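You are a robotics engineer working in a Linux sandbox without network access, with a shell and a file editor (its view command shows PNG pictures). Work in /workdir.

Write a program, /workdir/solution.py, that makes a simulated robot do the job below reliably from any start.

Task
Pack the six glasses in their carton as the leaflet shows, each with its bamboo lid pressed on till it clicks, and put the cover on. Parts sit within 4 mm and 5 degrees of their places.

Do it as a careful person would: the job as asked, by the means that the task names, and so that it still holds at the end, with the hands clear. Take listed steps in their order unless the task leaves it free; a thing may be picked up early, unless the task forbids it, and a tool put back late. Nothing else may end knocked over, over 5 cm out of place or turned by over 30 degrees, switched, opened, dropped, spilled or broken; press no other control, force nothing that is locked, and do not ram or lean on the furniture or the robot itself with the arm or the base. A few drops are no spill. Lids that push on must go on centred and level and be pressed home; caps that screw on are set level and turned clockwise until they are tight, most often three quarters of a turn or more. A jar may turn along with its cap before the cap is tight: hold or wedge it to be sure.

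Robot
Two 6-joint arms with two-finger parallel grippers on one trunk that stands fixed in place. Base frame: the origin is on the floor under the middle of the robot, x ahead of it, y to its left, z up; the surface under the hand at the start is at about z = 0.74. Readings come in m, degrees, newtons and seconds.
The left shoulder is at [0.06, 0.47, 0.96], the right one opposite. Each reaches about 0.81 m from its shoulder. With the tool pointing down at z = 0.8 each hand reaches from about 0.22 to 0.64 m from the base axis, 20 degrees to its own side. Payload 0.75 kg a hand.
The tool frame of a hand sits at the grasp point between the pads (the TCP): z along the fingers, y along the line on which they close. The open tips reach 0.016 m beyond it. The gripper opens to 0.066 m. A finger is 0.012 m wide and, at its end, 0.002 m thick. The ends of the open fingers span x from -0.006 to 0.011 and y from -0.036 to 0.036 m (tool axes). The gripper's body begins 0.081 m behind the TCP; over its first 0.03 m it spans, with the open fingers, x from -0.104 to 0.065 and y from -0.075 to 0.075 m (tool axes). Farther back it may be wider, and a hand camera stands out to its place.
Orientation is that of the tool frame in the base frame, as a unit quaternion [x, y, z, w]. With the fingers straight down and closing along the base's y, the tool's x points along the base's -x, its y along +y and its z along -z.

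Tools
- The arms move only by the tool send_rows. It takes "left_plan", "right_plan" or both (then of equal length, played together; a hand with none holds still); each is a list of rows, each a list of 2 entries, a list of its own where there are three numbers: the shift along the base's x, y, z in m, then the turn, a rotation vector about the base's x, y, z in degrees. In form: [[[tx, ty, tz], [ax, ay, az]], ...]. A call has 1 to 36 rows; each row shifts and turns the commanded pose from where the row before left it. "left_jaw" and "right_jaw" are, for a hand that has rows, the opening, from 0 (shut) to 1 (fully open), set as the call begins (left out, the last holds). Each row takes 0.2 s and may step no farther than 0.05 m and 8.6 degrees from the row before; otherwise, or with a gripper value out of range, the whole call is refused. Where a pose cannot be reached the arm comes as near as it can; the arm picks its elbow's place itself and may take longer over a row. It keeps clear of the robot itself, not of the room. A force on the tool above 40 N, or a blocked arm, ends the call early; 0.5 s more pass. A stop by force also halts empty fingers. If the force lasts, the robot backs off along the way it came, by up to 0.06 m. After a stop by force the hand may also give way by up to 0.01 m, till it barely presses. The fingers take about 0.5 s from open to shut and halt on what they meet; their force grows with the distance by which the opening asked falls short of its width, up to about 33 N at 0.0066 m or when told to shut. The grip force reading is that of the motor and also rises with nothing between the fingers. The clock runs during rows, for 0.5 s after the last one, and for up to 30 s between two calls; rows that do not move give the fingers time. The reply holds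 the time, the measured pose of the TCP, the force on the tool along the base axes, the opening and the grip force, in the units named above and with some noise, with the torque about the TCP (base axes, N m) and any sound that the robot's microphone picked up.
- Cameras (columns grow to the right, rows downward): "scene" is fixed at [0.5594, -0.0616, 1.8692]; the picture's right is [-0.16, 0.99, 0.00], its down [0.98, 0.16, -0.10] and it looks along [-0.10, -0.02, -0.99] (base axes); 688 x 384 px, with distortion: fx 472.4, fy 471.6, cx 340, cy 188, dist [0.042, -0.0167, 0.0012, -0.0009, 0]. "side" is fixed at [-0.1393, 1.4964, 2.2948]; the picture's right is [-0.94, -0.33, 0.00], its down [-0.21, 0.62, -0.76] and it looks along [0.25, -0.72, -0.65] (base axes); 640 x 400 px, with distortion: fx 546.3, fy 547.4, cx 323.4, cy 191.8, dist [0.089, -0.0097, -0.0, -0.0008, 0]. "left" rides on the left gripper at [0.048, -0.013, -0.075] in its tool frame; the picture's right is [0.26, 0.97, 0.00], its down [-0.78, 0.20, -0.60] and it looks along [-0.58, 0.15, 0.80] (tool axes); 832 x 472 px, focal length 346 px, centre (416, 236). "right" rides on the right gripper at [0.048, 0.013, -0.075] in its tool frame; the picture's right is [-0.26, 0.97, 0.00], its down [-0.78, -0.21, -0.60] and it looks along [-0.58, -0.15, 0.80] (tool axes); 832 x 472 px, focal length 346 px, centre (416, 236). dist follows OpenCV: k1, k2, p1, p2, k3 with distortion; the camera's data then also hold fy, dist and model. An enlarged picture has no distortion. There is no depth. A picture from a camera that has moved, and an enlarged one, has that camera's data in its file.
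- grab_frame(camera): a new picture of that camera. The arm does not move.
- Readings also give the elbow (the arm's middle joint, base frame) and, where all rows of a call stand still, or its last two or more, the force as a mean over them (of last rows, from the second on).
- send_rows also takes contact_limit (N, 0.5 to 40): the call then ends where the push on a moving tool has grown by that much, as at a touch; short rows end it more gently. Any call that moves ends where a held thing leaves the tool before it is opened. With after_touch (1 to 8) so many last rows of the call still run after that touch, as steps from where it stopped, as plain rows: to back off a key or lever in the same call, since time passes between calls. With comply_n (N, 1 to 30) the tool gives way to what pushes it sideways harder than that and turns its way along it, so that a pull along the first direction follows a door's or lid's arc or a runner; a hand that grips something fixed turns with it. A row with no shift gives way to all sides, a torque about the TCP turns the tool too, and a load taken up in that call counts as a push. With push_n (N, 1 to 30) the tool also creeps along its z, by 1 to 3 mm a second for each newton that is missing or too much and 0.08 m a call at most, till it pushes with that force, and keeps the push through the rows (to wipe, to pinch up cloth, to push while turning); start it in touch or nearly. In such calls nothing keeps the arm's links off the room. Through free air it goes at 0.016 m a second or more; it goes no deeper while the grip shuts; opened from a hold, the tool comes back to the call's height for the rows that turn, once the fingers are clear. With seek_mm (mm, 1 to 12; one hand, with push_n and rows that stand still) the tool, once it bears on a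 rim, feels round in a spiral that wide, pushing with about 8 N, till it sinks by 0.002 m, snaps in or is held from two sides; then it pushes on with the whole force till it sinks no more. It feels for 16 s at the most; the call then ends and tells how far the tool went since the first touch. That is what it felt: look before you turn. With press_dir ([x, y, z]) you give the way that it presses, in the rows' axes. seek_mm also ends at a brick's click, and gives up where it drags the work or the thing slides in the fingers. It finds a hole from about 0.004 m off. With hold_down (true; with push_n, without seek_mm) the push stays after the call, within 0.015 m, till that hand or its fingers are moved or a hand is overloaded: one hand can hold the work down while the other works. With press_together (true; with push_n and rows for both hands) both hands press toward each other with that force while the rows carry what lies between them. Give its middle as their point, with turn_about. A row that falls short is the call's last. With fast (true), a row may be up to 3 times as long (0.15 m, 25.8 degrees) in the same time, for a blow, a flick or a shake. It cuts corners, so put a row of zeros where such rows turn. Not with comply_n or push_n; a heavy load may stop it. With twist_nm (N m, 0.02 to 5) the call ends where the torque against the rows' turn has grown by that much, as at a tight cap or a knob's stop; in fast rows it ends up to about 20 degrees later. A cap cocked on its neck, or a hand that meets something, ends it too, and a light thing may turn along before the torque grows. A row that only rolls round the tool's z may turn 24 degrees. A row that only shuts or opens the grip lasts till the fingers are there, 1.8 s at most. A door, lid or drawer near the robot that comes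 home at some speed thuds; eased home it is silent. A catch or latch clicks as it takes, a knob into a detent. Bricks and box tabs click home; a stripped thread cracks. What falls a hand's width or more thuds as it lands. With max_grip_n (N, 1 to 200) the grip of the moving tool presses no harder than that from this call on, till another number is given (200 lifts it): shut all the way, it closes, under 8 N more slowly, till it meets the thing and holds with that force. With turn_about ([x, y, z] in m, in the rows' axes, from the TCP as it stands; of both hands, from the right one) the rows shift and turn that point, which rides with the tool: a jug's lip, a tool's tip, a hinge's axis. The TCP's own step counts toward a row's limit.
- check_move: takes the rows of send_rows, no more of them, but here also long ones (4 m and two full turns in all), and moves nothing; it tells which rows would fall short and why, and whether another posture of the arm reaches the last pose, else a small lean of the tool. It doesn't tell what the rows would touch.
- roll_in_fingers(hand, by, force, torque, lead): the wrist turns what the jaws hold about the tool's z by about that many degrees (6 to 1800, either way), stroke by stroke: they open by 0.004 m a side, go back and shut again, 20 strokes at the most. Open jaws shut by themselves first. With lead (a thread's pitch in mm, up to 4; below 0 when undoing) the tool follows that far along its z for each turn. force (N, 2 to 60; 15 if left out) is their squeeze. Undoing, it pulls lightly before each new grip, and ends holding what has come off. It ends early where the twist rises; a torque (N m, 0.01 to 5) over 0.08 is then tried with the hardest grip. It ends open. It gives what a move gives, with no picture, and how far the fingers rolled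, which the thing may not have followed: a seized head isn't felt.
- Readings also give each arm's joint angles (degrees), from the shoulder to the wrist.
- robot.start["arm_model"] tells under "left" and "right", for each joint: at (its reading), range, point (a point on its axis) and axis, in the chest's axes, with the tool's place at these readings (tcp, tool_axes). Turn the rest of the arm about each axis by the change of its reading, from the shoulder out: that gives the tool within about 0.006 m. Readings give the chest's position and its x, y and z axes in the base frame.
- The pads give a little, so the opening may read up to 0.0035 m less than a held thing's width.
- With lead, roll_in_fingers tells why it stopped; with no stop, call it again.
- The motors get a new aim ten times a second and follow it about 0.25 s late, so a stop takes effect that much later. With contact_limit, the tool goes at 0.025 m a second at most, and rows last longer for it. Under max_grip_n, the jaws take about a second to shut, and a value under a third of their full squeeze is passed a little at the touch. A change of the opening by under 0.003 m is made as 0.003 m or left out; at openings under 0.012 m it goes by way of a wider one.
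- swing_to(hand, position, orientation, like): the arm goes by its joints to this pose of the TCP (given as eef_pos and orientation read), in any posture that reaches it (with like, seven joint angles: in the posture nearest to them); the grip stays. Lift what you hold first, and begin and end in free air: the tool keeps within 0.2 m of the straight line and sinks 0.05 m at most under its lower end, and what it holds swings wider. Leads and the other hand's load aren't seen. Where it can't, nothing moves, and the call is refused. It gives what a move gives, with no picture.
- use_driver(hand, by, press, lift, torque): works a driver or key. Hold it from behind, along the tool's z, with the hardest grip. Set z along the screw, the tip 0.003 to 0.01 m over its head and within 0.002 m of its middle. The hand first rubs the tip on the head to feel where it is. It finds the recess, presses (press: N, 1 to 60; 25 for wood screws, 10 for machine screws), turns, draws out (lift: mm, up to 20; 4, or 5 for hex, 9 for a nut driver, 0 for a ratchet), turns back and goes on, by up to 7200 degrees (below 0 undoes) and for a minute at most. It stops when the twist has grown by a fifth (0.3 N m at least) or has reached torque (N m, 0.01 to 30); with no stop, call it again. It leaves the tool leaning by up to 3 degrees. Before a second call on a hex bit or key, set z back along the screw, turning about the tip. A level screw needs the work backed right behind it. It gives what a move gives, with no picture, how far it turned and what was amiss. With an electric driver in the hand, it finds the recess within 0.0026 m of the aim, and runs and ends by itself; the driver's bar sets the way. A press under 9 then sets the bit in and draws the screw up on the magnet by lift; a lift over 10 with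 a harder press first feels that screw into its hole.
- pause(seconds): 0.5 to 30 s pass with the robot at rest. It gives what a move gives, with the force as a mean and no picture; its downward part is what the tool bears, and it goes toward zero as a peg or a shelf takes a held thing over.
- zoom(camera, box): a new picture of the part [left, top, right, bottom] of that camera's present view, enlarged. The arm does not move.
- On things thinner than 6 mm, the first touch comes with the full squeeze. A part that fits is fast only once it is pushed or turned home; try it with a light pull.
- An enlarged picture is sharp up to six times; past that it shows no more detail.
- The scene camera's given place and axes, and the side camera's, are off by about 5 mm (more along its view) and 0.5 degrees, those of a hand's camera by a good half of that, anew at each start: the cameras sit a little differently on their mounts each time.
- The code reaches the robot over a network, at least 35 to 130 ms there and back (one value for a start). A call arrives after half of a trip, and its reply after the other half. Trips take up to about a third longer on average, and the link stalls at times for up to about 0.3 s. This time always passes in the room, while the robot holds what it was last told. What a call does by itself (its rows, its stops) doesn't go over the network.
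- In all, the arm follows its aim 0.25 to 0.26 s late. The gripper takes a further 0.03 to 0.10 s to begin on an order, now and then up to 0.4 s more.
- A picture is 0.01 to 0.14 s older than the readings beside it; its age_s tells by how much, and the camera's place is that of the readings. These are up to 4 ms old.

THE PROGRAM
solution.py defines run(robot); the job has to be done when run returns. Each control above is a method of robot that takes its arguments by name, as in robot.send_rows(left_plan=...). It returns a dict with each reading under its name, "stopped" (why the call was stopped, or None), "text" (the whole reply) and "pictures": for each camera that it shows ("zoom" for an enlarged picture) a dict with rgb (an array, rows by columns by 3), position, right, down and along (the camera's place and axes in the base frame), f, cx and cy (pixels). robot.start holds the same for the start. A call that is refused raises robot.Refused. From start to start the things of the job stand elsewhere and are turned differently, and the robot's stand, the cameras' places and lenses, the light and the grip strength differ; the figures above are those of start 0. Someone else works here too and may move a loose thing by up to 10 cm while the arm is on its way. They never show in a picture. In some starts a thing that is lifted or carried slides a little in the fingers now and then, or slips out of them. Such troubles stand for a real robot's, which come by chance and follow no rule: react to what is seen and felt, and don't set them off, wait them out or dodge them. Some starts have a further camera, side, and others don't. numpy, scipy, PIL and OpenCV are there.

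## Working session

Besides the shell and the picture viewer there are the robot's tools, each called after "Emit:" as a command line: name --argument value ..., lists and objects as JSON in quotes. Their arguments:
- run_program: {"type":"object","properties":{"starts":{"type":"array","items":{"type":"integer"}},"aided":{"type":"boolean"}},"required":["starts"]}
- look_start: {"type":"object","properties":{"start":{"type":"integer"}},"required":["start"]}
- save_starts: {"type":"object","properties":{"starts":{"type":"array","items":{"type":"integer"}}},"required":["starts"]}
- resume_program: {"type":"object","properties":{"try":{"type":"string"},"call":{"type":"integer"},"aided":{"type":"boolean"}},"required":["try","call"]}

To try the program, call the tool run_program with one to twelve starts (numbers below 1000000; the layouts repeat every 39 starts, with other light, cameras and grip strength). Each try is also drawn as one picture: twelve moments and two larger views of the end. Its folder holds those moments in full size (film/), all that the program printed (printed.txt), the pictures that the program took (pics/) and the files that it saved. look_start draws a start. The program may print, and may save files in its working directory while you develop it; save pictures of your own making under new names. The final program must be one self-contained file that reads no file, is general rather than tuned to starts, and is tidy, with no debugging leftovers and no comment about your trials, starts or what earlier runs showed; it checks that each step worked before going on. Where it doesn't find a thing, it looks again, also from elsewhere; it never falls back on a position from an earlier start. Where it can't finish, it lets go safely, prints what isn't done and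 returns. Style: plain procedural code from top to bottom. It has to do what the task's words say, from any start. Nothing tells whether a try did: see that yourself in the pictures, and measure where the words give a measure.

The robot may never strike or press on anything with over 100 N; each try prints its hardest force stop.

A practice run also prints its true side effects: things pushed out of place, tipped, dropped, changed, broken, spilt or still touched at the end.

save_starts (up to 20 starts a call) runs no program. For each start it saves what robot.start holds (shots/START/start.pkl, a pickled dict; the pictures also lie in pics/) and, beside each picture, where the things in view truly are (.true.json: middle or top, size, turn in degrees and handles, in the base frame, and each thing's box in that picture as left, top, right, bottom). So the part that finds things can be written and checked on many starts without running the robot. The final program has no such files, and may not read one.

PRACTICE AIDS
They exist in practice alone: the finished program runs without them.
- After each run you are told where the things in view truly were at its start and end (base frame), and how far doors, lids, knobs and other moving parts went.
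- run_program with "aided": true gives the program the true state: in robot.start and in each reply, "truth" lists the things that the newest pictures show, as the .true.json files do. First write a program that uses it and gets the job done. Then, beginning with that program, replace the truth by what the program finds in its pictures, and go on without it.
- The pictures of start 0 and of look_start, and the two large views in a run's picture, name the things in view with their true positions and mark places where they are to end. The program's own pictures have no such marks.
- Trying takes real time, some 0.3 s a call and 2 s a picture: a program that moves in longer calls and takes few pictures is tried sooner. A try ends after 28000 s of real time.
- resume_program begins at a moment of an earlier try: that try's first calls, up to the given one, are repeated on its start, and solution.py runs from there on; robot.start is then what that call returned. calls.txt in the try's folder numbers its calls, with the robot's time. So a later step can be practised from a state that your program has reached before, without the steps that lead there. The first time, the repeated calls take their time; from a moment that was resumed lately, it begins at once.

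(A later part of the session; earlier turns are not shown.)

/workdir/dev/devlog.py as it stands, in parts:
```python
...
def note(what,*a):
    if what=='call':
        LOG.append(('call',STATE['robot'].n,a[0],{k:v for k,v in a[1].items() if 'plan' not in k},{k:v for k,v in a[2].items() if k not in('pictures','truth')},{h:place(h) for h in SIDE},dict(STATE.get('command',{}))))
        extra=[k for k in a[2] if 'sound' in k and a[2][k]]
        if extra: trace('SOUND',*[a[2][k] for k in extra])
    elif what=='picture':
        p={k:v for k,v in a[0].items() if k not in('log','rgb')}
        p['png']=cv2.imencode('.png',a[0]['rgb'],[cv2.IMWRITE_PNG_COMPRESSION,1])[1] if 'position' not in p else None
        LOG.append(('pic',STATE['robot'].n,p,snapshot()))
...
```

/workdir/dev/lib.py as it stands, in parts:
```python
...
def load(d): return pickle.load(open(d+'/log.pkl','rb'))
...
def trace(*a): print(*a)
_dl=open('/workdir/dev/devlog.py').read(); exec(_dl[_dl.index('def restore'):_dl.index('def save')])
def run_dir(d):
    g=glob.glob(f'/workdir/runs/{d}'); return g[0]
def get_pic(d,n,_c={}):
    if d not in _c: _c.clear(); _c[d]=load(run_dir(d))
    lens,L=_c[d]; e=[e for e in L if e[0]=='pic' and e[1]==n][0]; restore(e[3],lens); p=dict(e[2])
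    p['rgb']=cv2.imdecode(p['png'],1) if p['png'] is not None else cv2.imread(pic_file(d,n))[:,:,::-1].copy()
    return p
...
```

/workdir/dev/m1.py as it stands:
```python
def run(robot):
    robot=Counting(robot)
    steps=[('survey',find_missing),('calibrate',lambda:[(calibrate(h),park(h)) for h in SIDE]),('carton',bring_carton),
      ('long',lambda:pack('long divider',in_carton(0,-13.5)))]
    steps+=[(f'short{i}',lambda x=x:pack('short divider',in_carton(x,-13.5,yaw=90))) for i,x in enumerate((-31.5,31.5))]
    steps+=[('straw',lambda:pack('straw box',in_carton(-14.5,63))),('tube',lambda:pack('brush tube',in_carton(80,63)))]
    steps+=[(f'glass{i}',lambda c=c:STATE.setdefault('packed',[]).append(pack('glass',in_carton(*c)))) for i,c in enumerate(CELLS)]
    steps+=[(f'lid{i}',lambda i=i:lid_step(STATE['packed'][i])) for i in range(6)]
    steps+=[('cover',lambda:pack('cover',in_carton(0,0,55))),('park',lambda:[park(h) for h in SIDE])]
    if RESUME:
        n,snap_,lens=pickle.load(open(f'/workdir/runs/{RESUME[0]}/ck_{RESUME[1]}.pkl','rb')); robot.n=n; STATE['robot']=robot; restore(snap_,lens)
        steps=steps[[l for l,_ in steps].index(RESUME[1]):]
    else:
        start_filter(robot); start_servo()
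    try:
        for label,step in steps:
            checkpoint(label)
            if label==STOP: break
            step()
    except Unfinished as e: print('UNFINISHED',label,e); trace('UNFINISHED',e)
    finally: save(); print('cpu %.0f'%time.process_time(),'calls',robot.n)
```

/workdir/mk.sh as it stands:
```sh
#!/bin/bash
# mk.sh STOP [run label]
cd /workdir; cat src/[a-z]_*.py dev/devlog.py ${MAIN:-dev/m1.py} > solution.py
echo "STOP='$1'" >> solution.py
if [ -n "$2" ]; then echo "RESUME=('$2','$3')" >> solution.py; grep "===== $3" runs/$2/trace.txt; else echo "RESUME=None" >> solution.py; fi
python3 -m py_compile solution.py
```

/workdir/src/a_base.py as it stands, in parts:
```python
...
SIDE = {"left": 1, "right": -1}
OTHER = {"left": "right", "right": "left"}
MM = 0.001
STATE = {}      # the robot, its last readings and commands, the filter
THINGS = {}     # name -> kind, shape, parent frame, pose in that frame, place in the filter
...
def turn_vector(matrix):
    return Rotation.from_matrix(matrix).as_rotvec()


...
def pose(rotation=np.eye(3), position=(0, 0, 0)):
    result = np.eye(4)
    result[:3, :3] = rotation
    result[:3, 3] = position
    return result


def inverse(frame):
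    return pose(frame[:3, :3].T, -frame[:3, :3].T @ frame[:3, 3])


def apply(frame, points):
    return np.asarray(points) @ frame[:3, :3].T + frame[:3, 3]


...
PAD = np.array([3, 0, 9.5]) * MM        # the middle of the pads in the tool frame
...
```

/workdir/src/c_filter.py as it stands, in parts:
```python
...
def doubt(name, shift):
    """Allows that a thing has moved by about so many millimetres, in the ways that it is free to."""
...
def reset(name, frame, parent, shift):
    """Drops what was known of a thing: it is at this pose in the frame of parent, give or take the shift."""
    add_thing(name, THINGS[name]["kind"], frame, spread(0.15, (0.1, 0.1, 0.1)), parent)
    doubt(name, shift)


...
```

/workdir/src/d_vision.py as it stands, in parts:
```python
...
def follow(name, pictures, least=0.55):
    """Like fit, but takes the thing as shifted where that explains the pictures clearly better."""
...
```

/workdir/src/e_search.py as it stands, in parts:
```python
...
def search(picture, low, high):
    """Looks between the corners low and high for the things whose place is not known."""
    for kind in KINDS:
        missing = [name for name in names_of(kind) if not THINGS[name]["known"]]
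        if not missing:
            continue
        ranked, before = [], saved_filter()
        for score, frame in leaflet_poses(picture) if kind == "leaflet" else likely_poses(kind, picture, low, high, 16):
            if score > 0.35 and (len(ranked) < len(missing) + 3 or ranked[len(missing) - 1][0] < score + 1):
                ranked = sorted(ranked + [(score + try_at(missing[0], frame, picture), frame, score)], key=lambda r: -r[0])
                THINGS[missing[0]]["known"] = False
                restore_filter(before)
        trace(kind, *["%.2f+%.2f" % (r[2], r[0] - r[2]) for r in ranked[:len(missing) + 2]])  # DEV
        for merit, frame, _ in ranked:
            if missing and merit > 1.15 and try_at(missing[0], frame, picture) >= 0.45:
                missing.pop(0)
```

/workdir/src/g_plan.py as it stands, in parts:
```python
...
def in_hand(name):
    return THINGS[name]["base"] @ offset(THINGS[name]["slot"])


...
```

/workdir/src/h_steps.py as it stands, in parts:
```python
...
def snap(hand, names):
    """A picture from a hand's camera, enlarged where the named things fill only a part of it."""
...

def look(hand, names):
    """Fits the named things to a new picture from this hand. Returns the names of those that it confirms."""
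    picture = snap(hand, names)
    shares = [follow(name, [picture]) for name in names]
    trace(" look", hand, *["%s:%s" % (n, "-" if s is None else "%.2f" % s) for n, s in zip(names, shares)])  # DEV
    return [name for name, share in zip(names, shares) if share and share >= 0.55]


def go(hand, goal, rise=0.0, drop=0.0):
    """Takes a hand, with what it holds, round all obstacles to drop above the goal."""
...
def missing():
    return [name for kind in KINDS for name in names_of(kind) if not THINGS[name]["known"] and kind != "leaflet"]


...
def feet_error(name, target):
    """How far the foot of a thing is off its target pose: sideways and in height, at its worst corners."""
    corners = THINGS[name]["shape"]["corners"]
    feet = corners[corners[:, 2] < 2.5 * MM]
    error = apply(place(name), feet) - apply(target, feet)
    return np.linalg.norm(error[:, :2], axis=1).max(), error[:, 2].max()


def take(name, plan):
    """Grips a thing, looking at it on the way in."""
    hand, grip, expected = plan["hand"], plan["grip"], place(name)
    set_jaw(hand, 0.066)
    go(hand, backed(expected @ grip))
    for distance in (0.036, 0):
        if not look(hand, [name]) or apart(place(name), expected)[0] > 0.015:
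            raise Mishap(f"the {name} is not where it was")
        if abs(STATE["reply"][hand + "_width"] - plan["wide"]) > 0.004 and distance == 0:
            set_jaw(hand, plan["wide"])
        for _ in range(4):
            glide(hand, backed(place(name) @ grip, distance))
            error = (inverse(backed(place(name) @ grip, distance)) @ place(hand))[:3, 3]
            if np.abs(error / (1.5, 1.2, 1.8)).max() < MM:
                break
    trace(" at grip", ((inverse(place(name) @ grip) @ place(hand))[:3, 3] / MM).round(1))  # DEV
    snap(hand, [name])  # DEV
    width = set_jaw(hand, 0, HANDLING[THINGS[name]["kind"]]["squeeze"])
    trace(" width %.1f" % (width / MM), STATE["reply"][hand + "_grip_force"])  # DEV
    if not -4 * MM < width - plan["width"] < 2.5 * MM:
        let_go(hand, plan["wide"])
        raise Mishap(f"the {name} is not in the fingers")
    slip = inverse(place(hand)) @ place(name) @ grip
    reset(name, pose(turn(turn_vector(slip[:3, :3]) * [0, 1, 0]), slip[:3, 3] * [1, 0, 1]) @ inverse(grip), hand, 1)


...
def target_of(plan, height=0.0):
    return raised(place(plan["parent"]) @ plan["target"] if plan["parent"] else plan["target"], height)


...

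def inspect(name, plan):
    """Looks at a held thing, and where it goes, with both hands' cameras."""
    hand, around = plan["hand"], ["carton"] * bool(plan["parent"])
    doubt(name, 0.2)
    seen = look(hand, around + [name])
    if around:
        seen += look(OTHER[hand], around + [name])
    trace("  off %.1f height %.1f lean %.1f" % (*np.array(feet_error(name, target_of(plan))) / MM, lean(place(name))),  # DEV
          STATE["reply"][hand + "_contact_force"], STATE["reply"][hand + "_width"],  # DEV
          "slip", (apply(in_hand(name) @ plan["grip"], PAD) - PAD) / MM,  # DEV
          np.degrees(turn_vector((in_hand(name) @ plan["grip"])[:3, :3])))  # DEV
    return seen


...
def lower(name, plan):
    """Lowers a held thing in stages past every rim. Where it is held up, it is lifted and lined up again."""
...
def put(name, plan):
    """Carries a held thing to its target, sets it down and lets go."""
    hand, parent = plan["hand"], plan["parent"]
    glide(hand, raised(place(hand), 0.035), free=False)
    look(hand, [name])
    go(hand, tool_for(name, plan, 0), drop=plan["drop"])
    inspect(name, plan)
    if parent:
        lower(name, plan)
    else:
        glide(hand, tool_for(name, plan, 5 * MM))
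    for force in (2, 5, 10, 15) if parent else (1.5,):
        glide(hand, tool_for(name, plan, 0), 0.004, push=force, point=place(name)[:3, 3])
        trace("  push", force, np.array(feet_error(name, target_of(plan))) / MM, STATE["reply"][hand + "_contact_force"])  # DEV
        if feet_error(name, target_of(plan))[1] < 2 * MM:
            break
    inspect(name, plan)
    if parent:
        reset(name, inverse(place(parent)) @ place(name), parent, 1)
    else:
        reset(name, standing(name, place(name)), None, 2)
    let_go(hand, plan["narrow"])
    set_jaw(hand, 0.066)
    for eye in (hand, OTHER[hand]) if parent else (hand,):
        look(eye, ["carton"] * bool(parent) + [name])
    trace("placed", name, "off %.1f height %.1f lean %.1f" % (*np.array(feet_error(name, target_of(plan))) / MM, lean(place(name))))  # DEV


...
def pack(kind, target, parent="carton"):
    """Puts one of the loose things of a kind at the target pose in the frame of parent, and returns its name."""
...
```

View /workdir/v/a.png

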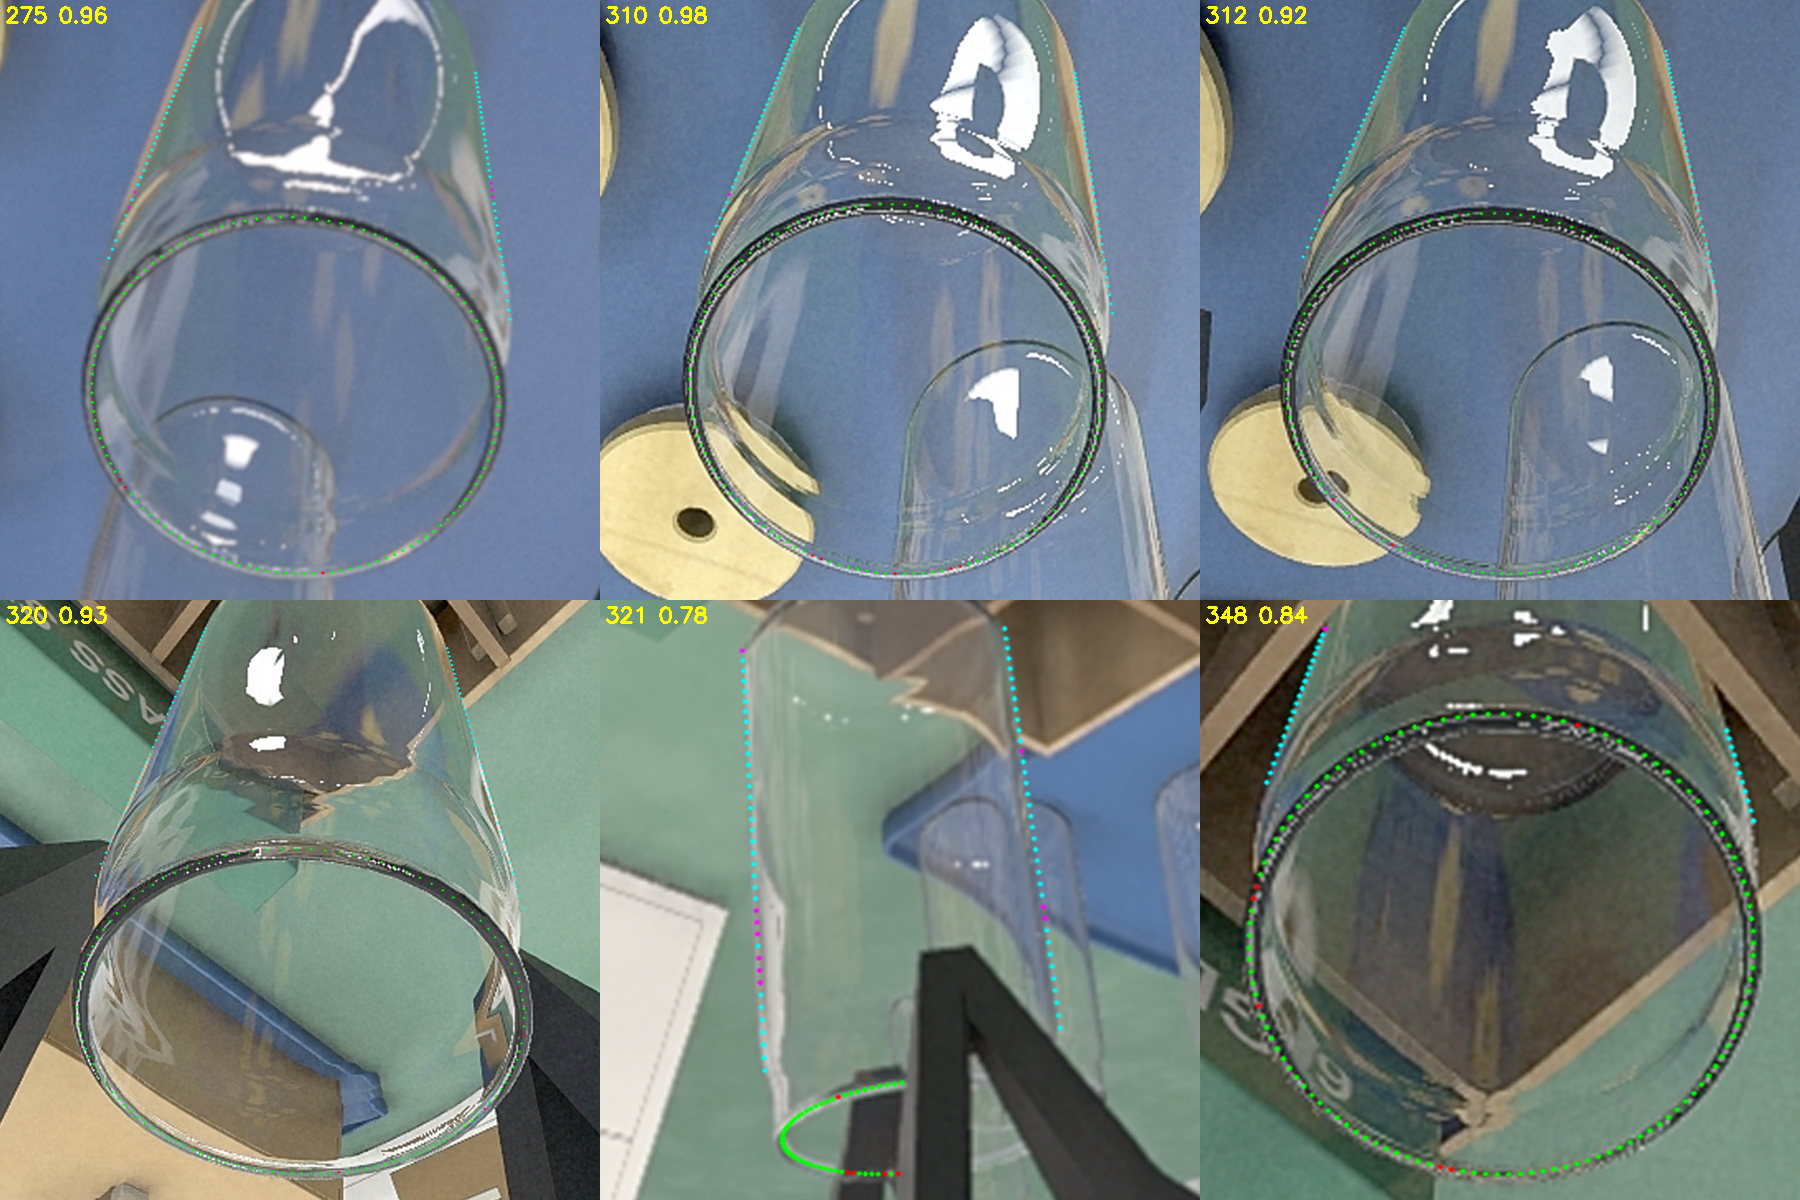

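```bash
cd /workdir; python3 - <<'EOF'
p='src/h_steps.py'; s=open(p).read()
a=s.index('def look('); b=s.index('def go(')
s=s[:a]+'''def look(hands, names):
    """Fits the named things to new pictures from these hands. Returns the names of those that they confirm."""
    pictures = [snap(hand, names) for hand in hands]
    shares = [follow(name, pictures) for name in names]
    trace(" look", *hands, *["%s:%s" % (n, "-" if s is None else "%.2f" % s) for n, s in zip(names, shares)])  # DEV
    return [name for name, share in zip(names, shares) if share and share >= 0.55]


'''+s[b:]
s=s.replace("look(hand, [name])","look([hand], [name])")
s=s.replace('''    hand, around = plan["hand"], ["carton"] * bool(plan["parent"])
    doubt(name, 0.2)
    seen = look(hand, around + [name])
    if around:
        seen += look(OTHER[hand], around + [name])
''','''    hand = plan["hand"]
    doubt(name, 0.2)
    seen = look(SIDE if plan["parent"] else [hand], lineage(plan["parent"]) + [name])
''')
s=s.replace('''def inspect(name, plan):''','''def lineage(name):
    """The things in which a thing sits, outermost first, and the thing itself."""
    return lineage(THINGS[name]["parent"]) + [name] if name else []


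def inspect(name, plan):''')
s=s.replace('''    for eye in (hand, OTHER[hand]) if parent else (hand,):
        look(eye, ["carton"] * bool(parent) + [name])
''','''    look(SIDE if parent else [hand], lineage(name))
''')
s=s.replace('''    for force in (2, 5, 10, 15) if parent else (1.5,):
''','''    for force in (2, 5, 10, 15, 20, 25, 30) if THINGS[name]["kind"] == "lid" else (2, 5, 10, 15) if parent else (1.5,):
''')
s=s.replace('''        if feet_error(name, target_of(plan))[1] < 2 * MM:
            break
''','''        if THINGS[name]["kind"] == "lid":
            snap(OTHER[hand], [name])  # DEV
            if "click" in STATE["reply"]["text"]:
                break
        elif feet_error(name, target_of(plan))[1] < 2 * MM:
            break
''')
open(p,'w').write(s)
p='dev/devlog.py'; s=open(p).read()
s=s.replace("""        extra=[k for k in a[2] if 'sound' in k and a[2][k]]
        if extra: trace('SOUND',*[a[2][k] for k in extra])
""","""        keys=STATE.setdefault('keys',set(a[2])|{'pictures'})
        extra=[(k,a[2][k]) for k in a[2] if k not in keys and a[2][k]]
        snd=[l for l in a[2]['text'].splitlines() if any(w in l.lower() for w in('sound','click','thud','heard','microph'))]
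        if extra or snd: trace('SOUND',extra,snd)
""")
open(p,'w').write(s)
p='dev/m1.py'; s=open(p).read()
s=s.replace("lambda i=i:lid_step(STATE['packed'][i])","lambda i=i:pack('lid',pose(position=(0,0,0.103)),STATE['packed'][i])")
open(p,'w').write(s)
EOF
cd dev; cat c1.py; cat > t.py <<'EOF'
from lib import *
for d in ('016_start0','016_start7','016_start28'):
    lens,L=load(run_dir(d)); n=[e[1] for e in L if e[0]=='pic'][0]
    p=get_pic(d,n); t=time.time(); search(p,(0.2,-0.7),(0.85,0.62)); print(missing(),time.time()-t)
d='016_start0'; name='short divider 2'
for a,b in ((149,150),(153,154),(156,157),(165,166)):
    pb=get_pic(d,b); pa=get_pic(d,a)
    if a==149: base=in_hand(name).copy()
    else: reset(name,base,'right',0.3)
    c=follow('carton',[pa,pb]); doubt(name,0.2); s=follow(name,[pa,pb]); dl=in_hand(name)@inverse(base)
    print(a,c,s,np.round(STATE['last fit'],2),(apply(dl,PAD)-PAD)*1e3,np.degrees(turn_vector(dl[:3,:3])))
EOF
python3 t.py
```

```text
from lib import *
ims=[]
for d in sys.argv[1:]:
    st,L=load(d); start_filter(types.SimpleNamespace(start=st))
    e=[e for e in L if e[0]=='pic'][0]; p=e[1]; take_readings(e[2])
    t=time.time(); search(p,(0.2,-0.65),(0.9,0.6)); print(time.time()-t,[n for n in THINGS if not THINGS[n]['known']])
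    im=draw(p,[n for n in THINGS if THINGS[n]['known'] and THINGS[n]['kind'] in KINDS])
    for b in THINGS['room']['shape']['solids'][1:]:
        for u in project(p,place('scene camera'),b['samples'][:,:3]): cv2.circle(im,tuple(u.astype(int)),1,(255,255,0),-1)
    ims.append(im if im.shape[0]<im.shape[1] else np.rot90(im,-1))
tile(ims,1,sc=0.8)
tray 0.66+0.62 0.50+0.75
leaflet 0.80+0.57 0.80+0.56 0.80+0.28
carton 0.67+0.98 0.42+0.61 0.41+0.58
cover 0.83+0.97 0.58+0.63 0.59+0.54
long divider 0.76+0.93 0.72+0.00 0.70+0.00
short divider 0.82+0.90 0.84+0.85 0.86+0.42 0.85+0.00
straw box 0.65+0.96 0.72+0.58 0.69+0.43
brush tube 0.89+0.78 0.62+0.34 0.59+0.35
glass 0.91+1.00 0.90+0.99 0.89+1.00 0.89+1.00 0.89+0.99 0.87+0.99 0.35+0.63 0.39+0.55
lid 0.85+1.00 0.83+0.97 0.85+0.95 0.83+0.96 0.84+0.93 0.83+0.93 0.44+0.00 0.42+0.00
[] 11.973714351654053
tray 0.55+0.83 0.58+0.80
leaflet 0.80+0.62 0.80+0.62 0.80+0.33
carton 0.65+0.97 0.51+0.56 0.43+0.58
cover 0.90+1.00 0.65+0.75 0.54+0.60
long divider 0.88+0.87 0.75+0.00 0.75+0.00
short divider 0.83+0.93 0.86+0.86 0.81+0.25 0.83+0.00
straw box 0.65+0.91 0.63+0.47 0.60+0.38
brush tube 0.90+0.82 0.55+0.32 0.61+0.25
glass 0.90+1.00 0.89+1.00 0.87+1.00 0.86+0.99 0.84+0.98 0.82+0.99 0.38+0.59 0.35+0.35
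lid 0.85+0.95 0.84+0.91 0.82+0.93 0.82+0.92 0.82+0.91 0.81+0.92 0.47+0.00 0.43+0.00
[] 11.53616714477539
tray 0.61+0.84 0.52+0.74
leaflet 0.80+0.70 0.80+0.70 0.80+0.51
carton 0.61+0.98 0.39+0.57 0.41+0.52
cover 0.85+0.98 0.56+0.57 0.56+0.48
long divider 0.83+0.86 0.81+0.00 0.76+0.00
short divider 0.85+0.92 0.86+0.85 0.86+0.00 0.85+0.00
straw box 0.71+0.96 0.69+0.41 0.68+0.37
brush tube 0.88+0.78 0.57+0.55 0.61+0.27
glass 0.93+1.00 0.92+1.00 0.91+1.00 0.90+1.00 0.90+0.98 0.87+0.99 0.36+0.68 0.39+0.43
lid 0.84+0.99 0.83+0.95 0.82+0.96 0.83+0.94 0.81+0.95 0.81+0.92 0.45+0.00 0.42+0.00
[] 11.75862431526184
149 0.9591956828134538 0.9586780679937857 [133.   481.     0.96   0.44   1.33   1.16] [-0.038 -0.035  0.52 ] [-0.046  0.056  0.007]
153 0.9653392026580883 0.9340638829139432 [123.   427.     0.93   0.45  15.87   1.19] [-0.281 -0.094  0.576] [ 0.013 -0.07   0.01 ]
156 0.9618902256678429 0.8495146463999232 [118.   477.     0.92   0.42   4.74   6.52] [-0.081 -0.048  0.282] [-0.063  1.114 -0.015]
   shifted carton 4 0.94 > 0.40 [151. 430. 346. 442.]
   shifted short divider 2 14 0.72 > 0.18 [ 48. 468. 155. 467.]
165 0.9371178977645963 0.7185109871599361 [143.   467.     0.72   0.33   6.14  22.3 ] [ 1.337 -0.449 -0.8  ] [-0.451 20.649 -0.36 ]
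```

```bash
cd /workdir; sed -i 's/if missing and merit > 1.15 and/if missing and merit > (1.15 if kind in SCENERY else 1.35) and/' src/e_search.py; ./mk.sh none
```

```text
(no output)
```

Emit:
run_program --starts '[0,7,28]'

```text
start 0: the program ran to its end; ended at 488 s after 335 calls; force stops 0; side effects: six glass is still touched; picture: runs/017_start0/film.png
truly, at the start (base frame, m): six-cell carton middle [0.476, -0.124, 0.779], turned -177.0 degrees; small can glass middle [0.461, 0.271, 0.801], turned 90.0 degrees; small can glass middle [0.462, 0.176, 0.801], turned 130.0 degrees; small can glass middle [0.462, 0.081, 0.801], turned 170.0 degrees; small can glass middle [0.547, 0.271, 0.801], turned -150.0 degrees; small can glass middle [0.721, 0.109, 0.796], turned -178.0 degrees; small can glass middle [0.548, 0.081, 0.801], turned -70.0 degrees; long divider middle [0.385, -0.435, 0.785], turned -90.0 degrees; short divider middle [0.347, -0.435, 0.785], turned -90.0 degrees; short divider middle [0.309, -0.435, 0.785], turned -90.0 degrees; straw box middle [0.51, -0.582, 0.795], turned 0.0 degrees; brush tube middle [0.35, -0.575, 0.801], turned 90.0 degrees; carton cover middle [0.51, -0.43, 0.796], turned -90.0 degrees; small bamboo lid middle [0.375, 0.27, 0.753], turned 90.0 degrees; small bamboo lid middle [0.376, 0.175, 0.753], turned 145.0 degrees; small bamboo lid middle [0.376, 0.08, 0.753], turned -160.0 degrees
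truly, at the end (base frame, m): six-cell carton middle [0.349, -0.084, 0.779], turned -180.0 degrees; small can glass middle [0.413, -0.103, 0.813], turned -29.0 degrees; small can glass middle [0.462, 0.176, 0.801], turned 130.0 degrees; small can glass middle [0.462, 0.081, 0.801], turned 170.0 degrees; small can glass middle [0.547, 0.271, 0.801], turned -150.0 degrees; small can glass middle [0.721, 0.109, 0.796], turned -178.0 degrees; small can glass middle [0.548, 0.081, 0.801], turned -70.0 degrees; long divider middle [0.349, -0.069, 0.784], turned 0.0 degrees; short divider middle [0.318, -0.07, 0.784], turned -90.0 degrees; short divider middle [0.38, -0.07, 0.784], turned 90.0 degrees; straw box middle [0.364, -0.146, 0.794], turned -180.0 degrees; brush tube middle [0.269, -0.147, 0.8], turned -75.0 degrees; carton cover middle [0.51, -0.43, 0.796], turned -90.0 degrees; small bamboo lid middle [0.375, 0.27, 0.753], turned 90.0 degrees; small bamboo lid middle [0.376, 0.175, 0.753], turned 145.0 degrees; small bamboo lid middle [0.376, 0.08, 0.753], turned -160.0 degrees
UNFINISHED glass0 the glass 5 does not go in
cpu 25 calls 335

start 7: the program ran to its end; ended at 782 s after 538 calls; force stops 0; side effects: six glass is still touched; picture: runs/017_start7/film.png
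truly, at the start (base frame, m): six-cell carton middle [0.411, -0.017, 0.779], turned -103.0 degrees; small can glass middle [0.463, 0.389, 0.801], turned 91.0 degrees; small can glass middle [0.464, 0.294, 0.801], turned 131.0 degrees; small can glass middle [0.466, 0.199, 0.801], turned 171.0 degrees; small can glass middle [0.549, 0.39, 0.801], turned -149.0 degrees; small can glass middle [0.671, 0.327, 0.796], turned -150.0 degrees; small can glass middle [0.552, 0.201, 0.801], turned -69.0 degrees; long divider middle [0.387, -0.287, 0.785], turned -90.0 degrees; short divider middle [0.349, -0.287, 0.785], turned -90.0 degrees; short divider middle [0.311, -0.287, 0.785], turned -90.0 degrees; straw box middle [0.512, -0.434, 0.795], turned 0.0 degrees; brush tube middle [0.352, -0.427, 0.801], turned 90.0 degrees; carton cover middle [0.512, -0.283, 0.796], turned -90.0 degrees; small bamboo lid middle [0.377, 0.388, 0.753], turned 91.0 degrees; small bamboo lid middle [0.378, 0.293, 0.753], turned 146.0 degrees; small bamboo lid middle [0.38, 0.198, 0.753], turned -159.0 degrees
truly, at the end (base frame, m): six-cell carton middle [0.35, 0.012, 0.779], turned -179.0 degrees; small can glass middle [0.413, -0.006, 0.8], turned 121.0 degrees; small can glass middle [0.351, -0.007, 0.8], turned 19.0 degrees; small can glass middle [0.413, 0.057, 0.8], turned -84.0 degrees; small can glass middle [0.348, 0.059, 0.8], turned -44.0 degrees; small can glass middle [0.671, 0.327, 0.796], turned -150.0 degrees; small can glass middle [0.287, -0.006, 0.871], turned -75.0 degrees; long divider middle [0.351, 0.026, 0.784], turned 1.0 degrees; short divider middle [0.32, 0.025, 0.784], turned 93.0 degrees; short divider middle [0.382, 0.026, 0.784], turned 91.0 degrees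; straw box middle [0.366, -0.05, 0.794], turned -179.0 degrees; brush tube middle [0.269, -0.053, 0.8], turned -104.0 degrees; carton cover middle [0.512, -0.283, 0.796], turned -90.0 degrees; small bamboo lid middle [0.377, 0.388, 0.753], turned 91.0 degrees; small bamboo lid middle [0.378, 0.293, 0.753], turned 146.0 degrees; small bamboo lid middle [0.38, 0.198, 0.753], turned -159.0 degrees
UNFINISHED glass4 the glass 4 does not go in
cpu 36 calls 538

start 28: the program ran to its end; ended at 1127 s after 766 calls; force stops 0; side effects: none; picture: runs/017_start28/film.png
truly, at the start (base frame, m): six-cell carton middle [0.504, -0.004, 0.779], turned 179.0 degrees; small can glass middle [0.48, 0.412, 0.801], turned 87.0 degrees; small can glass middle [0.476, 0.317, 0.801], turned 127.0 degrees; small can glass middle [0.319, 0.056, 0.796], turned -96.0 degrees; small can glass middle [0.566, 0.408, 0.801], turned -153.0 degrees; small can glass middle [0.705, 0.293, 0.796], turned 151.0 degrees; small can glass middle [0.57, 0.194, 0.801], turned 149.0 degrees; long divider middle [0.385, -0.285, 0.785], turned -90.0 degrees; short divider middle [0.347, -0.285, 0.785], turned -90.0 degrees; short divider middle [0.309, -0.285, 0.785], turned -90.0 degrees; straw box middle [0.51, -0.432, 0.795], turned 0.0 degrees; brush tube middle [0.35, -0.425, 0.801], turned 90.0 degrees; carton cover middle [0.51, -0.28, 0.796], turned -90.0 degrees; small bamboo lid middle [0.394, 0.416, 0.753], turned 87.0 degrees; small bamboo lid middle [0.39, 0.321, 0.753], turned 142.0 degrees; small bamboo lid middle [0.421, 0.228, 0.753], turned -112.0 degrees
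truly, at the end (base frame, m): six-cell carton middle [0.35, 0.011, 0.779], turned 179.0 degrees; small can glass middle [0.412, 0.055, 0.8], turned -46.0 degrees; small can glass middle [0.414, -0.007, 0.8], turned 176.0 degrees; small can glass middle [0.35, -0.009, 0.8], turned -166.0 degrees; small can glass middle [0.348, 0.058, 0.8], turned -171.0 degrees; small can glass middle [0.288, 0.056, 0.8], turned 135.0 degrees; small can glass middle [0.286, -0.004, 0.8], turned 164.0 degrees; long divider middle [0.351, 0.025, 0.784], turned -1.0 degrees; short divider middle [0.319, 0.025, 0.784], turned 90.0 degrees; short divider middle [0.383, 0.024, 0.784], turned 91.0 degrees; straw box middle [0.362, -0.053, 0.794], turned 179.0 degrees; brush tube middle [0.268, -0.05, 0.8], turned -106.0 degrees; carton cover middle [0.51, -0.28, 0.796], turned -90.0 degrees; small bamboo lid middle [0.286, -0.004, 0.857], turned -137.0 degrees; small bamboo lid middle [0.348, 0.058, 0.857], turned -78.0 degrees; small bamboo lid middle [0.423, 0.228, 0.753], turned -108.0 degrees
UNFINISHED lid5 stopped in row 7 (left hand): the held thing left the tool; the commanded pose is now the measured one
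cpu 51 calls 766
```

```bash
cd /workdir; sed -n '/===== lid0/,/===== lid2/p;/===== lid5/,$p' runs/017_start28/trace.txt | cut -c1-200 | sed 's/np.float64//g'; grep placed runs/017_start28/trace.txt; grep -c blocked runs/017_start28/trace.txt
```

```text
 505   750 ===== lid0
 505   750 plan lid 2 left tilt 10 score 0.71 yaw -165 to -46
 506   751 SOUND [('left_mean force', [0.33, -0.12, 0.01]), ('right_mean force', [0.1, -0.01, -0.34]), ("left joints allow a turn about the tool's z of", [240.0, -110.0])] []
 507   758 SOUND [("left joints allow a turn about the tool's z of", [40.0, -300.0])] []
 508   758  look left lid 2:0.88
 509   761 SOUND [("left joints allow a turn about the tool's z of", [40.0, -300.0])] []
 510   761  look left lid 2:0.00
 510   761 MISHAP the lid 2 is not where it was
 511   769 SOUND [("left joints allow a turn about the tool's z of", [120.0, -230.0])] []
 512   775 SOUND [("right joints allow a turn about the tool's z of", [230.0, -110.0])] []
 524   775 lid 0.85+0.98 0.85+0.00 0.84+0.00
 524   775 plan lid 6 left tilt 10 score 0.70 yaw -150 to -61
 525   778 SOUND [('left_mean force', [-0.51, -0.84, -0.85]), ('right_mean force', [-0.43, 0.11, -0.01]), ("right joints allow a turn about the tool's z of", [230.0, -110.0])] []
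 526   783 SOUND [("right joints allow a turn about the tool's z of", [170.0, -170.0])] []
 527   784 SOUND [('left_mean force', [-0.82, -0.78, -0.5]), ('right_mean force', [0.64, 1.35, -0.18]), ("left joints allow a turn about the tool's z of", [120.0, -230.0])] []
 528   791 SOUND [("left joints allow a turn about the tool's z of", [40.0, -300.0])] []
 529   791  look left lid 6:0.90
 530   794 SOUND [("left joints allow a turn about the tool's z of", [40.0, -300.0])] []
 531   795 SOUND [("left joints allow a turn about the tool's z of", [40.0, -300.0])] []
 532   796 SOUND [("left joints allow a turn about the tool's z of", [40.0, -300.0])] []
 533   796  look left lid 6:0.90
 534   799 SOUND [("left joints allow a turn about the tool's z of", [40.0, -310.0])] []
 534   799  at grip [0.3 0.9 0.2]
 536   801 SOUND [('left_mean force', [0.11, -0.15, -0.67]), ('right_mean force', [0.68, 0.86, -0.26]), ("left joints allow a turn about the tool's z of", [40.0, -310.0])] []
 536   801  width 53.9 7.6
 537   803 SOUND [("left joints allow a turn about the tool's z of", [40.0, -300.0])] []
 538   803  look left lid 6:0.74
 539   809 SOUND [("left joints allow a turn about the tool's z of", [170.0, -180.0])] []
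 541   809  look left right carton:0.85 glass 4:0.87 lid 6:0.79
 541   809   off 3.2 height 32.0 lean 1.0 [-4.3, 5.0, -2.1] 0.0539 slip [-0.96  0.03  1.02] [-0.04 -0.86  0.01]
 542   812 SOUND [("left joints allow a turn about the tool's z of", [170.0, -180.0])] []
 543   813 SOUND [("left joints allow a turn about the tool's z of", [170.0, -180.0])] []
 544   815 SOUND [("left joints allow a turn about the tool's z of", [170.0, -180.0])] []
 546   815  look left right carton:0.86 glass 4:0.84 lid 6:0.80
 546   815   off 0.8 height 10.3 lean 0.4 [3.9, -5.3, 0.0] 0.0539 slip [-0.89 -0.01  0.91] [-0.07 -0.88  0.01]
 547   817 SOUND [("left joints allow a turn about the tool's z of", [170.0, -180.0])] []
 549   817  look left right carton:0.84 glass 4:0.83 lid 6:0.80
 549   817   off 0.5 height 4.3 lean 0.3 [1.2, -1.9, -0.2] 0.0539 slip [-0.74 -0.02  0.88] [-0.08 -0.8   0.01]
 550   820 SOUND [("left joints allow a turn about the tool's z of", [170.0, -180.0])] []
 550   820   push 2 [ 1.67 -1.3 ] [-3.3, 4.6, -1.0]
 552   822 SOUND [("left joints allow a turn about the tool's z of", [170.0, -180.0])] []
 552   822   push 5 [ 3.62 -6.98] [-1.5, 0.9, 0.4]
 554   826 SOUND [("left joints allow a turn about the tool's z of", [170.0, -180.0])] []
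 554   826   push 10 [  3.99 -10.49] [1.4, -1.6, 3.3]
 556   829 SOUND [("left joints allow a turn about the tool's z of", [170.0, -180.0])] []
 556   829   push 15 [  4.42 -14.82] [-1.1, 0.0, 8.5]
 558   832 SOUND [("left joints allow a turn about the tool's z of", [170.0, -180.0])] []
 558   832   push 20 [  5.93 -15.78] [0.6, -0.5, 13.9]
 560   836 SOUND [("left joints allow a turn about the tool's z of", [170.0, -180.0])] []
 560   836   push 25 [  5.91 -16.94] [3.5, -4.0, 17.9]
 562   841 SOUND [("left joints allow a turn about the tool's z of", [170.0, -180.0])] []
 562   841   push 30 [  9.07 -25.06] [1.0, 0.7, 18.9]
 565   841  look left right carton:0.83 glass 4:0.32 lid 6:0.15
 565   841   off 9.0 height -25.1 lean 2.7 [1.0, 0.7, 18.9] 0.0547 slip [-0.74 -0.02  0.89] [-0.08 -0.81  0.01]
 566   842 SOUND [("left joints allow a turn about the tool's z of", [170.0, -180.0])] []
 567   843 SOUND [('left_mean force', [3.17, -4.2, 1.52]), ('right_mean force', [0.2, 0.09, -0.18]), ("left joints allow a turn about the tool's z of", [170.0, -180.0])] []
 568   846 SOUND [("left joints allow a turn about the tool's z of", [170.0, -180.0])] []
 569   847 SOUND [('left_mean force', [2.79, -3.73, -0.09]), ('right_mean force', [0.22, 0.03, 0.09]), ("left joints allow a turn about the tool's z of", [170.0, -180.0])] []
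 571   847  look left right carton:0.76 glass 4:0.32 lid 6:0.29
 571   847 placed lid 6 off 9.0 height -25.1 lean 2.7
 571   847 ===== lid1
 571   847 plan lid 5 left tilt 10 score 0.73 yaw -240 to -46
 572   849 SOUND [('left_mean force', [2.68, -3.85, 0.23]), ('right_mean force', [-0.24, 0.33, -0.09]), ("left joints allow a turn about the tool's z of", [170.0, -180.0])] []
 573   857 SOUND [("left joints allow a turn about the tool's z of", [320.0, -20.0])] []
 574   858 SOUND [("left joints allow a turn about the tool's z of", [320.0, -20.0])] []
 575   858  look left lid 5:0.86
 576   860 SOUND [("left joints allow a turn about the tool's z of", [320.0, -20.0])] []
 577   862 SOUND [("left joints allow a turn about the tool's z of", [320.0, -20.0])] []
 578   862  look left lid 5:0.91
 579   864 SOUND [("left joints allow a turn about the tool's z of", [320.0, -20.0])] []
 579   864  at grip [ 0.2 -0.6 -0.4]
 581   866 SOUND [('left_mean force', [-0.96, 0.5, 0.06]), ('right_mean force', [0.17, 0.32, -0.31]), ("left joints allow a turn about the tool's z of", [320.0, -20.0])] []
 581   866  width 52.5 9.6
 582   868 SOUND [("left joints allow a turn about the tool's z of", [320.0, -20.0])] []
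 583   868  look left lid 5:0.81
 584   876 SOUND [("left joints allow a turn about the tool's z of", [180.0, -160.0])] []
 585   878 SOUND [("left joints allow a turn about the tool's z of", [180.0, -160.0])] []
 587   878  look left right carton:0.82 glass 5:0.82 lid 5:0.66
 587   878   off 0.6 height 29.1 lean 0.6 [-0.2, -1.6, -0.3] 0.0527 slip [-0.53  0.04  1.64] [-0.06 -0.53  0.01]
 588   880 SOUND [("left joints allow a turn about the tool's z of", [180.0, -160.0])] []
 589   882 SOUND [("left joints allow a turn about the tool's z of", [180.0, -160.0])] []
 590   883 SOUND [("left joints allow a turn about the tool's z of", [180.0, -160.0])] []
 592   883  look left right carton:0.79 glass 5:0.77 lid 5:0.72
 592   883   off 1.0 height 13.4 lean 0.4 [2.3, -3.7, 0.4] 0.0527 slip [-0.62  0.    1.72] [-0.12 -0.48  0.02]
 593   886 SOUND [("left joints allow a turn about the tool's z of", [180.0, -170.0])] []
 595   886  look left right carton:0.81 glass 5:0.72 lid 5:0.75
 595   886   off 2.0 height 3.7 lean 0.4 [-2.1, 2.4, -1.5] 0.0527 slip [-0.53 -0.03  1.61] [-0.16 -0.49  0.03]
 596   888 SOUND [("left joints allow a turn about the tool's z of", [180.0, -170.0])] []
 596   888   push 2 [1.26 0.13] [-1.4, 1.1, 1.9]
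 598   890 SOUND [("left joints allow a turn about the tool's z of", [180.0, -170.0])] []
 598   890   push 5 [ 1.84 -2.29] [-1.7, 1.9, 2.9]
 600   892 SOUND [("left joints allow a turn about the tool's z of", [180.0, -170.0])] []
 600   892   push 10 [ 3.17 -6.94] [-0.4, 0.2, 6.6]
 602   895 SOUND [("left joints allow a turn about the tool's z of", [180.0, -170.0]), ('heard', 'snap')] ['heard: snap']
 602   895   push 15 [  4.31 -13.47] [2.0, -0.8, 7.1]
 604   899 SOUND [("left joints allow a turn about the tool's z of", [180.0, -170.0])] []
 604   899   push 20 [  8.61 -21.13] [-1.2, 0.9, 6.7]
 606   903 SOUND [("left joints allow a turn about the tool's z of", [180.0, -170.0])] []
 606   903   push 25 [ 10.26 -21.37] [-1.6, 2.1, 15.9]
 608   908 SOUND [("left joints allow a turn about the tool's z of", [180.0, -170.0])] []
 608   908   push 30 [ 13.17 -30.22] [1.7, -2.5, 11.9]
 611   908  look left right carton:0.79 glass 5:0.18 lid 5:0.23
 611   908   off 13.2 height -30.3 lean 3.6 [1.7, -2.5, 11.9] 0.0546 slip [-0.53 -0.03  1.61] [-0.16 -0.49  0.03]
 612   910 SOUND [("left joints allow a turn about the tool's z of", [180.0, -160.0])] []
 613   911 SOUND [('left_mean force', [1.54, -1.97, 0.16]), ('right_mean force', [-0.01, 0.01, 0.02]), ("left joints allow a turn about the tool's z of", [180.0, -160.0])] []
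 614   914 SOUND [("left joints allow a turn about the tool's z of", [180.0, -160.0])] []
 615   915 SOUND [('left_mean force', [1.97, -2.64, -0.32]), ('right_mean force', [-0.11, -0.29, -0.11]), ("left joints allow a turn about the tool's z of", [180.0, -160.0])] []
 617   915    shifted lid 5 4 0.72 > 0.24 [14. 55. 34. 67.]
 617   915  look left right carton:0.82 glass 5:0.26 lid 5:0.72
 617   915 placed lid 5 off 6.3 height -24.1 lean 3.9
 617   915 ===== lid2
 755  1109 ===== lid5
 755  1109 plan lid 1 left tilt 0 score 0.84 yaw -270 to 44
 756  1111 SOUND [('left_mean force', [1.49, -2.23, -0.03]), ('right_mean force', [0.23, 0.23, -0.16]), ("left joints allow a turn about the tool's z of", [300.0, -50.0])] []
 757  1115 SOUND [("left joints allow a turn about the tool's z of", [300.0, -40.0])] []
 758  1115  look left lid 1:0.93
 759  1118 SOUND [("left joints allow a turn about the tool's z of", [300.0, -40.0])] []
 760  1118  look left lid 1:0.94
 761  1120 SOUND [("left joints allow a turn about the tool's z of", [300.0, -50.0])] []
 761  1120  at grip [0.4 0.5 1.2]
 763  1122 SOUND [('left_mean force', [-0.4, 0.43, -0.19]), ('right_mean force', [-0.2, 0.04, 0.0]), ("left joints allow a turn about the tool's z of", [300.0, -50.0])] []
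 763  1122  width 53.7 8.6
 764  1124 SOUND [("left joints allow a turn about the tool's z of", [300.0, -40.0])] []
 765  1124  look left lid 1:0.88
 766  1127 SOUND [("left joints allow a turn about the tool's z of", [300.0, -40.0]), ('stopped in row 7 (left hand)', 'the held thing left the tool; the commanded pose is now the measured one')] []
 766  1127 STOPPED left stopped in row 7 (left hand): the held thing left the tool; the commanded pose is now the measured one
 766  1127 MISHAP stopped in row 7 (left hand): the held thing left the tool; the commanded pose is now the measured one
 766  1127 UNFINISHED stopped in row 7 (left hand): the held thing left the tool; the commanded pose is now the measured one
  56   113 placed glass 2 off 1.8 height 0.0 lean 0.0
  78   149 placed carton off 1.5 height 0.1 lean 0.1
 119   203 placed long divider off 1.0 height 0.4 lean 0.2
 161   258 placed short divider 1 off 1.2 height 0.5 lean 0.1
 206   319 placed short divider 2 off 1.3 height 0.5 lean 0.1
 246   376 placed straw box off 1.6 height -0.2 lean 0.3
 283   432 placed brush tube off 0.9 height 1.9 lean 0.5
 323   493 placed glass 4 off 1.6 height 1.6 lean 0.1
 363   553 placed glass 5 off 0.7 height 0.7 lean 0.4
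 401   602 placed glass 2 off 0.9 height 0.8 lean 0.1
 437   654 placed glass 3 off 2.6 height 0.6 lean 0.5
 472   702 placed glass 6 off 1.4 height 1.0 lean 0.1
 505   750 placed glass 1 off 1.0 height 0.7 lean 0.1
 571   847 placed lid 6 off 9.0 height -25.1 lean 2.7
 617   915 placed lid 5 off 6.3 height -24.1 lean 3.9
 660   975 placed lid 2 off 7.8 height -20.6 lean 2.2
 709  1044 placed lid 4 off 0.8 height 1.4 lean 1.1
 755  1109 placed lid 3 off 2.8 height 1.2 lean 0.9
0
```

```bash
cd /workdir; sed -n '/===== glass0/,$p' runs/017_start0/trace.txt | cut -c1-200 | sed 's/np.float64//g'| head -42; echo; sed -n '/===== glass4/,$p' runs/017_start7/trace.txt | cut -c1-200 | sed 's/np.float64//g'| head -30
```

```text
 265   387 ===== glass0
 265   387 plan glass 5 left tilt 30 score 0.61 yaw 60 to -60
 266   388 SOUND [('left_mean force', [-0.31, 0.06, 0.01]), ('right_mean force', [1.39, 1.34, -0.66]), ("right joints allow a turn about the tool's z of", [300.0, -50.0])] []
 267   395 SOUND [("right joints allow a turn about the tool's z of", [170.0, -170.0])] []
 268   395 SOUND [('left_mean force', [0.43, 0.01, 0.38]), ('right_mean force', [0.42, 0.29, 0.51]), ("left joints allow a turn about the tool's z of", [170.0, -170.0])] []
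 269   401 SOUND [("left joints allow a turn about the tool's z of", [290.0, -50.0])] []
 270   401  look left glass 5:0.85
 271   404 SOUND [("left joints allow a turn about the tool's z of", [290.0, -50.0])] []
 272   405 SOUND [("left joints allow a turn about the tool's z of", [290.0, -50.0])] []
 273   405  look left glass 5:0.85
 274   408 SOUND [("left joints allow a turn about the tool's z of", [290.0, -50.0])] []
 274   408  at grip [-0.8 -0.2 -0.5]
 276   409 SOUND [('left_mean force', [1.75, -1.56, -0.11]), ('right_mean force', [0.17, 0.06, 0.46]), ("left joints allow a turn about the tool's z of", [290.0, -50.0])] []
 276   409  width 55.1 13.1
 277   411 SOUND [("left joints allow a turn about the tool's z of", [290.0, -60.0])] []
 278   411  look left glass 5:0.79
 279   419 SOUND [("left joints allow a turn about the tool's z of", [170.0, -170.0])] []
 281   419  look left right carton:0.86 glass 5:0.81
 281   419   off 2.7 height 85.8 lean 1.6 [6.1, -9.1, -1.2] 0.0551 slip [0.46 0.02 0.31] [-0.03 -0.6   0.02]
 282   421 SOUND [("left joints allow a turn about the tool's z of", [170.0, -170.0])] []
 283   422 SOUND [("left joints allow a turn about the tool's z of", [170.0, -170.0])] []
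 284   424 SOUND [("left joints allow a turn about the tool's z of", [170.0, -170.0])] []
 286   424  look left right carton:0.87 glass 5:0.85
 286   424   off 0.5 height 84.8 lean 0.1 [5.1, -6.8, -1.0] 0.0551 slip [0.59 0.03 0.16] [-0.02 -0.62  0.01]
 287   426 SOUND [("left joints allow a turn about the tool's z of", [170.0, -170.0])] []
 289   426  look left right carton:0.85 glass 5:0.73
 289   426   off 1.8 height 70.0 lean 0.3 [2.5, -3.6, -2.6] 0.0551 slip [0.77 0.04 0.1 ] [-0.03 -0.57  0.02]
 290   428 SOUND [("left joints allow a turn about the tool's z of", [170.0, -170.0])] []
 291   430 SOUND [("left joints allow a turn about the tool's z of", [170.0, -170.0])] []
 292   432 SOUND [("left joints allow a turn about the tool's z of", [170.0, -170.0])] []
 293   434 SOUND [("left joints allow a turn about the tool's z of", [170.0, -170.0])] []
 293   434   blocked at 0.020000000000000014 ((0.00030881064105970474), (0.026860599964314225)) [-1.4, -0.2, -0.9]
 294   436 SOUND [("left joints allow a turn about the tool's z of", [170.0, -170.0])] []
 296   436  look left right carton:0.90 glass 5:0.79
 296   436   off 0.9 height 36.1 lean 0.4 [2.9, -4.6, -0.6] 0.0551 slip [1.1  0.06 0.19] [-0.05 -0.57  0.03]
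 297   439 SOUND [("left joints allow a turn about the tool's z of", [170.0, -170.0])] []
 297   439   blocked at 0.020000000000000014 ((0.00108720024336289), (0.027256697364113847)) [1.6, -1.9, -0.5]
 298   440 SOUND [("left joints allow a turn about the tool's z of", [170.0, -170.0])] []
 299   442 SOUND [("left joints allow a turn about the tool's z of", [170.0, -170.0])] []
 300   443 SOUND [("left joints allow a turn about the tool's z of", [170.0, -170.0])] []
 301   445 SOUND [("left joints allow a turn about the tool's z of", [170.0, -170.0])] []
 301   445   blocked at 0.020000000000000014 ((0.0007803456695947479), (0.03025422856235238)) [-4.1, 5.6, -0.7]

 476   691 ===== glass4
 476   691 plan glass 4 left tilt 20 score 0.88 yaw -30 to -45
 477   692 SOUND [('left_mean force', [-1.19, 1.51, -1.11]), ('right_mean force', [0.06, -0.04, -0.01]), ("left joints allow a turn about the tool's z of", [90.0, -250.0])] []
 478   698 SOUND [("left joints allow a turn about the tool's z of", [170.0, -170.0])] []
 479   698  look left glass 4:0.92
 480   700 SOUND [("left joints allow a turn about the tool's z of", [170.0, -170.0])] []
 481   700  look left glass 4:0.93
 482   702 SOUND [("left joints allow a turn about the tool's z of", [170.0, -170.0])] []
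 482   702  at grip [ 0.9 -0.8  0.5]
 484   704 SOUND [('left_mean force', [0.21, -0.25, -0.02]), ('right_mean force', [0.22, 0.27, -0.06]), ("left joints allow a turn about the tool's z of", [170.0, -170.0])] []
 484   704  width 55.4 12.8
 485   706 SOUND [("left joints allow a turn about the tool's z of", [170.0, -170.0])] []
 486   706  look left glass 4:0.89
 487   712 SOUND [("left joints allow a turn about the tool's z of", [200.0, -150.0])] []
 489   712  look left right carton:0.85 glass 4:0.81
 489   712   off 0.6 height 105.7 lean 0.5 [0.2, -1.6, -0.7] 0.0554 slip [-0.65 -0.   -0.41] [-0.11 -0.6   0.04]
 490   714 SOUND [("left joints allow a turn about the tool's z of", [200.0, -150.0])] []
 492   714  look left right carton:0.88 glass 4:0.86
 492   714   off 0.8 height 85.0 lean 0.0 [2.2, -3.3, -0.7] 0.0554 slip [-0.5   0.04 -0.9 ] [-0.23 -0.64  0.07]
 493   717 SOUND [("left joints allow a turn about the tool's z of", [200.0, -150.0])] []
 495   717  look left right carton:0.86 glass 4:0.88
 495   717   off 3.0 height 75.0 lean 0.6 [0.5, -0.8, 4.2] 0.0554 slip [-0.5   0.05 -1.1 ] [-0.35 -0.81  0.1 ]
 496   720 SOUND [("left joints allow a turn about the tool's z of", [200.0, -150.0])] []
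 496   720   blocked at 0.05900000000000001 ((0.007404647087914496), (0.06953021949823002)) [-1.9, 0.5, 7.3]
 497   721 SOUND [("left joints allow a turn about the tool's z of", [200.0, -150.0])] []
 498   723 SOUND [("left joints allow a turn about the tool's z of", [200.0, -150.0])] []
 499   724 SOUND [("left joints allow a turn about the tool's z of", [200.0, -150.0])] []
 500   726 SOUND [("left joints allow a turn about the tool's z of", [200.0, -150.0])] []
 500   726   blocked at 0.05900000000000001 ((0.005658117404771254), (0.06862636345436335)) [-2.7, 2.5, 4.7]
 501   727 SOUND [("left joints allow a turn about the tool's z of", [200.0, -150.0])] []
```

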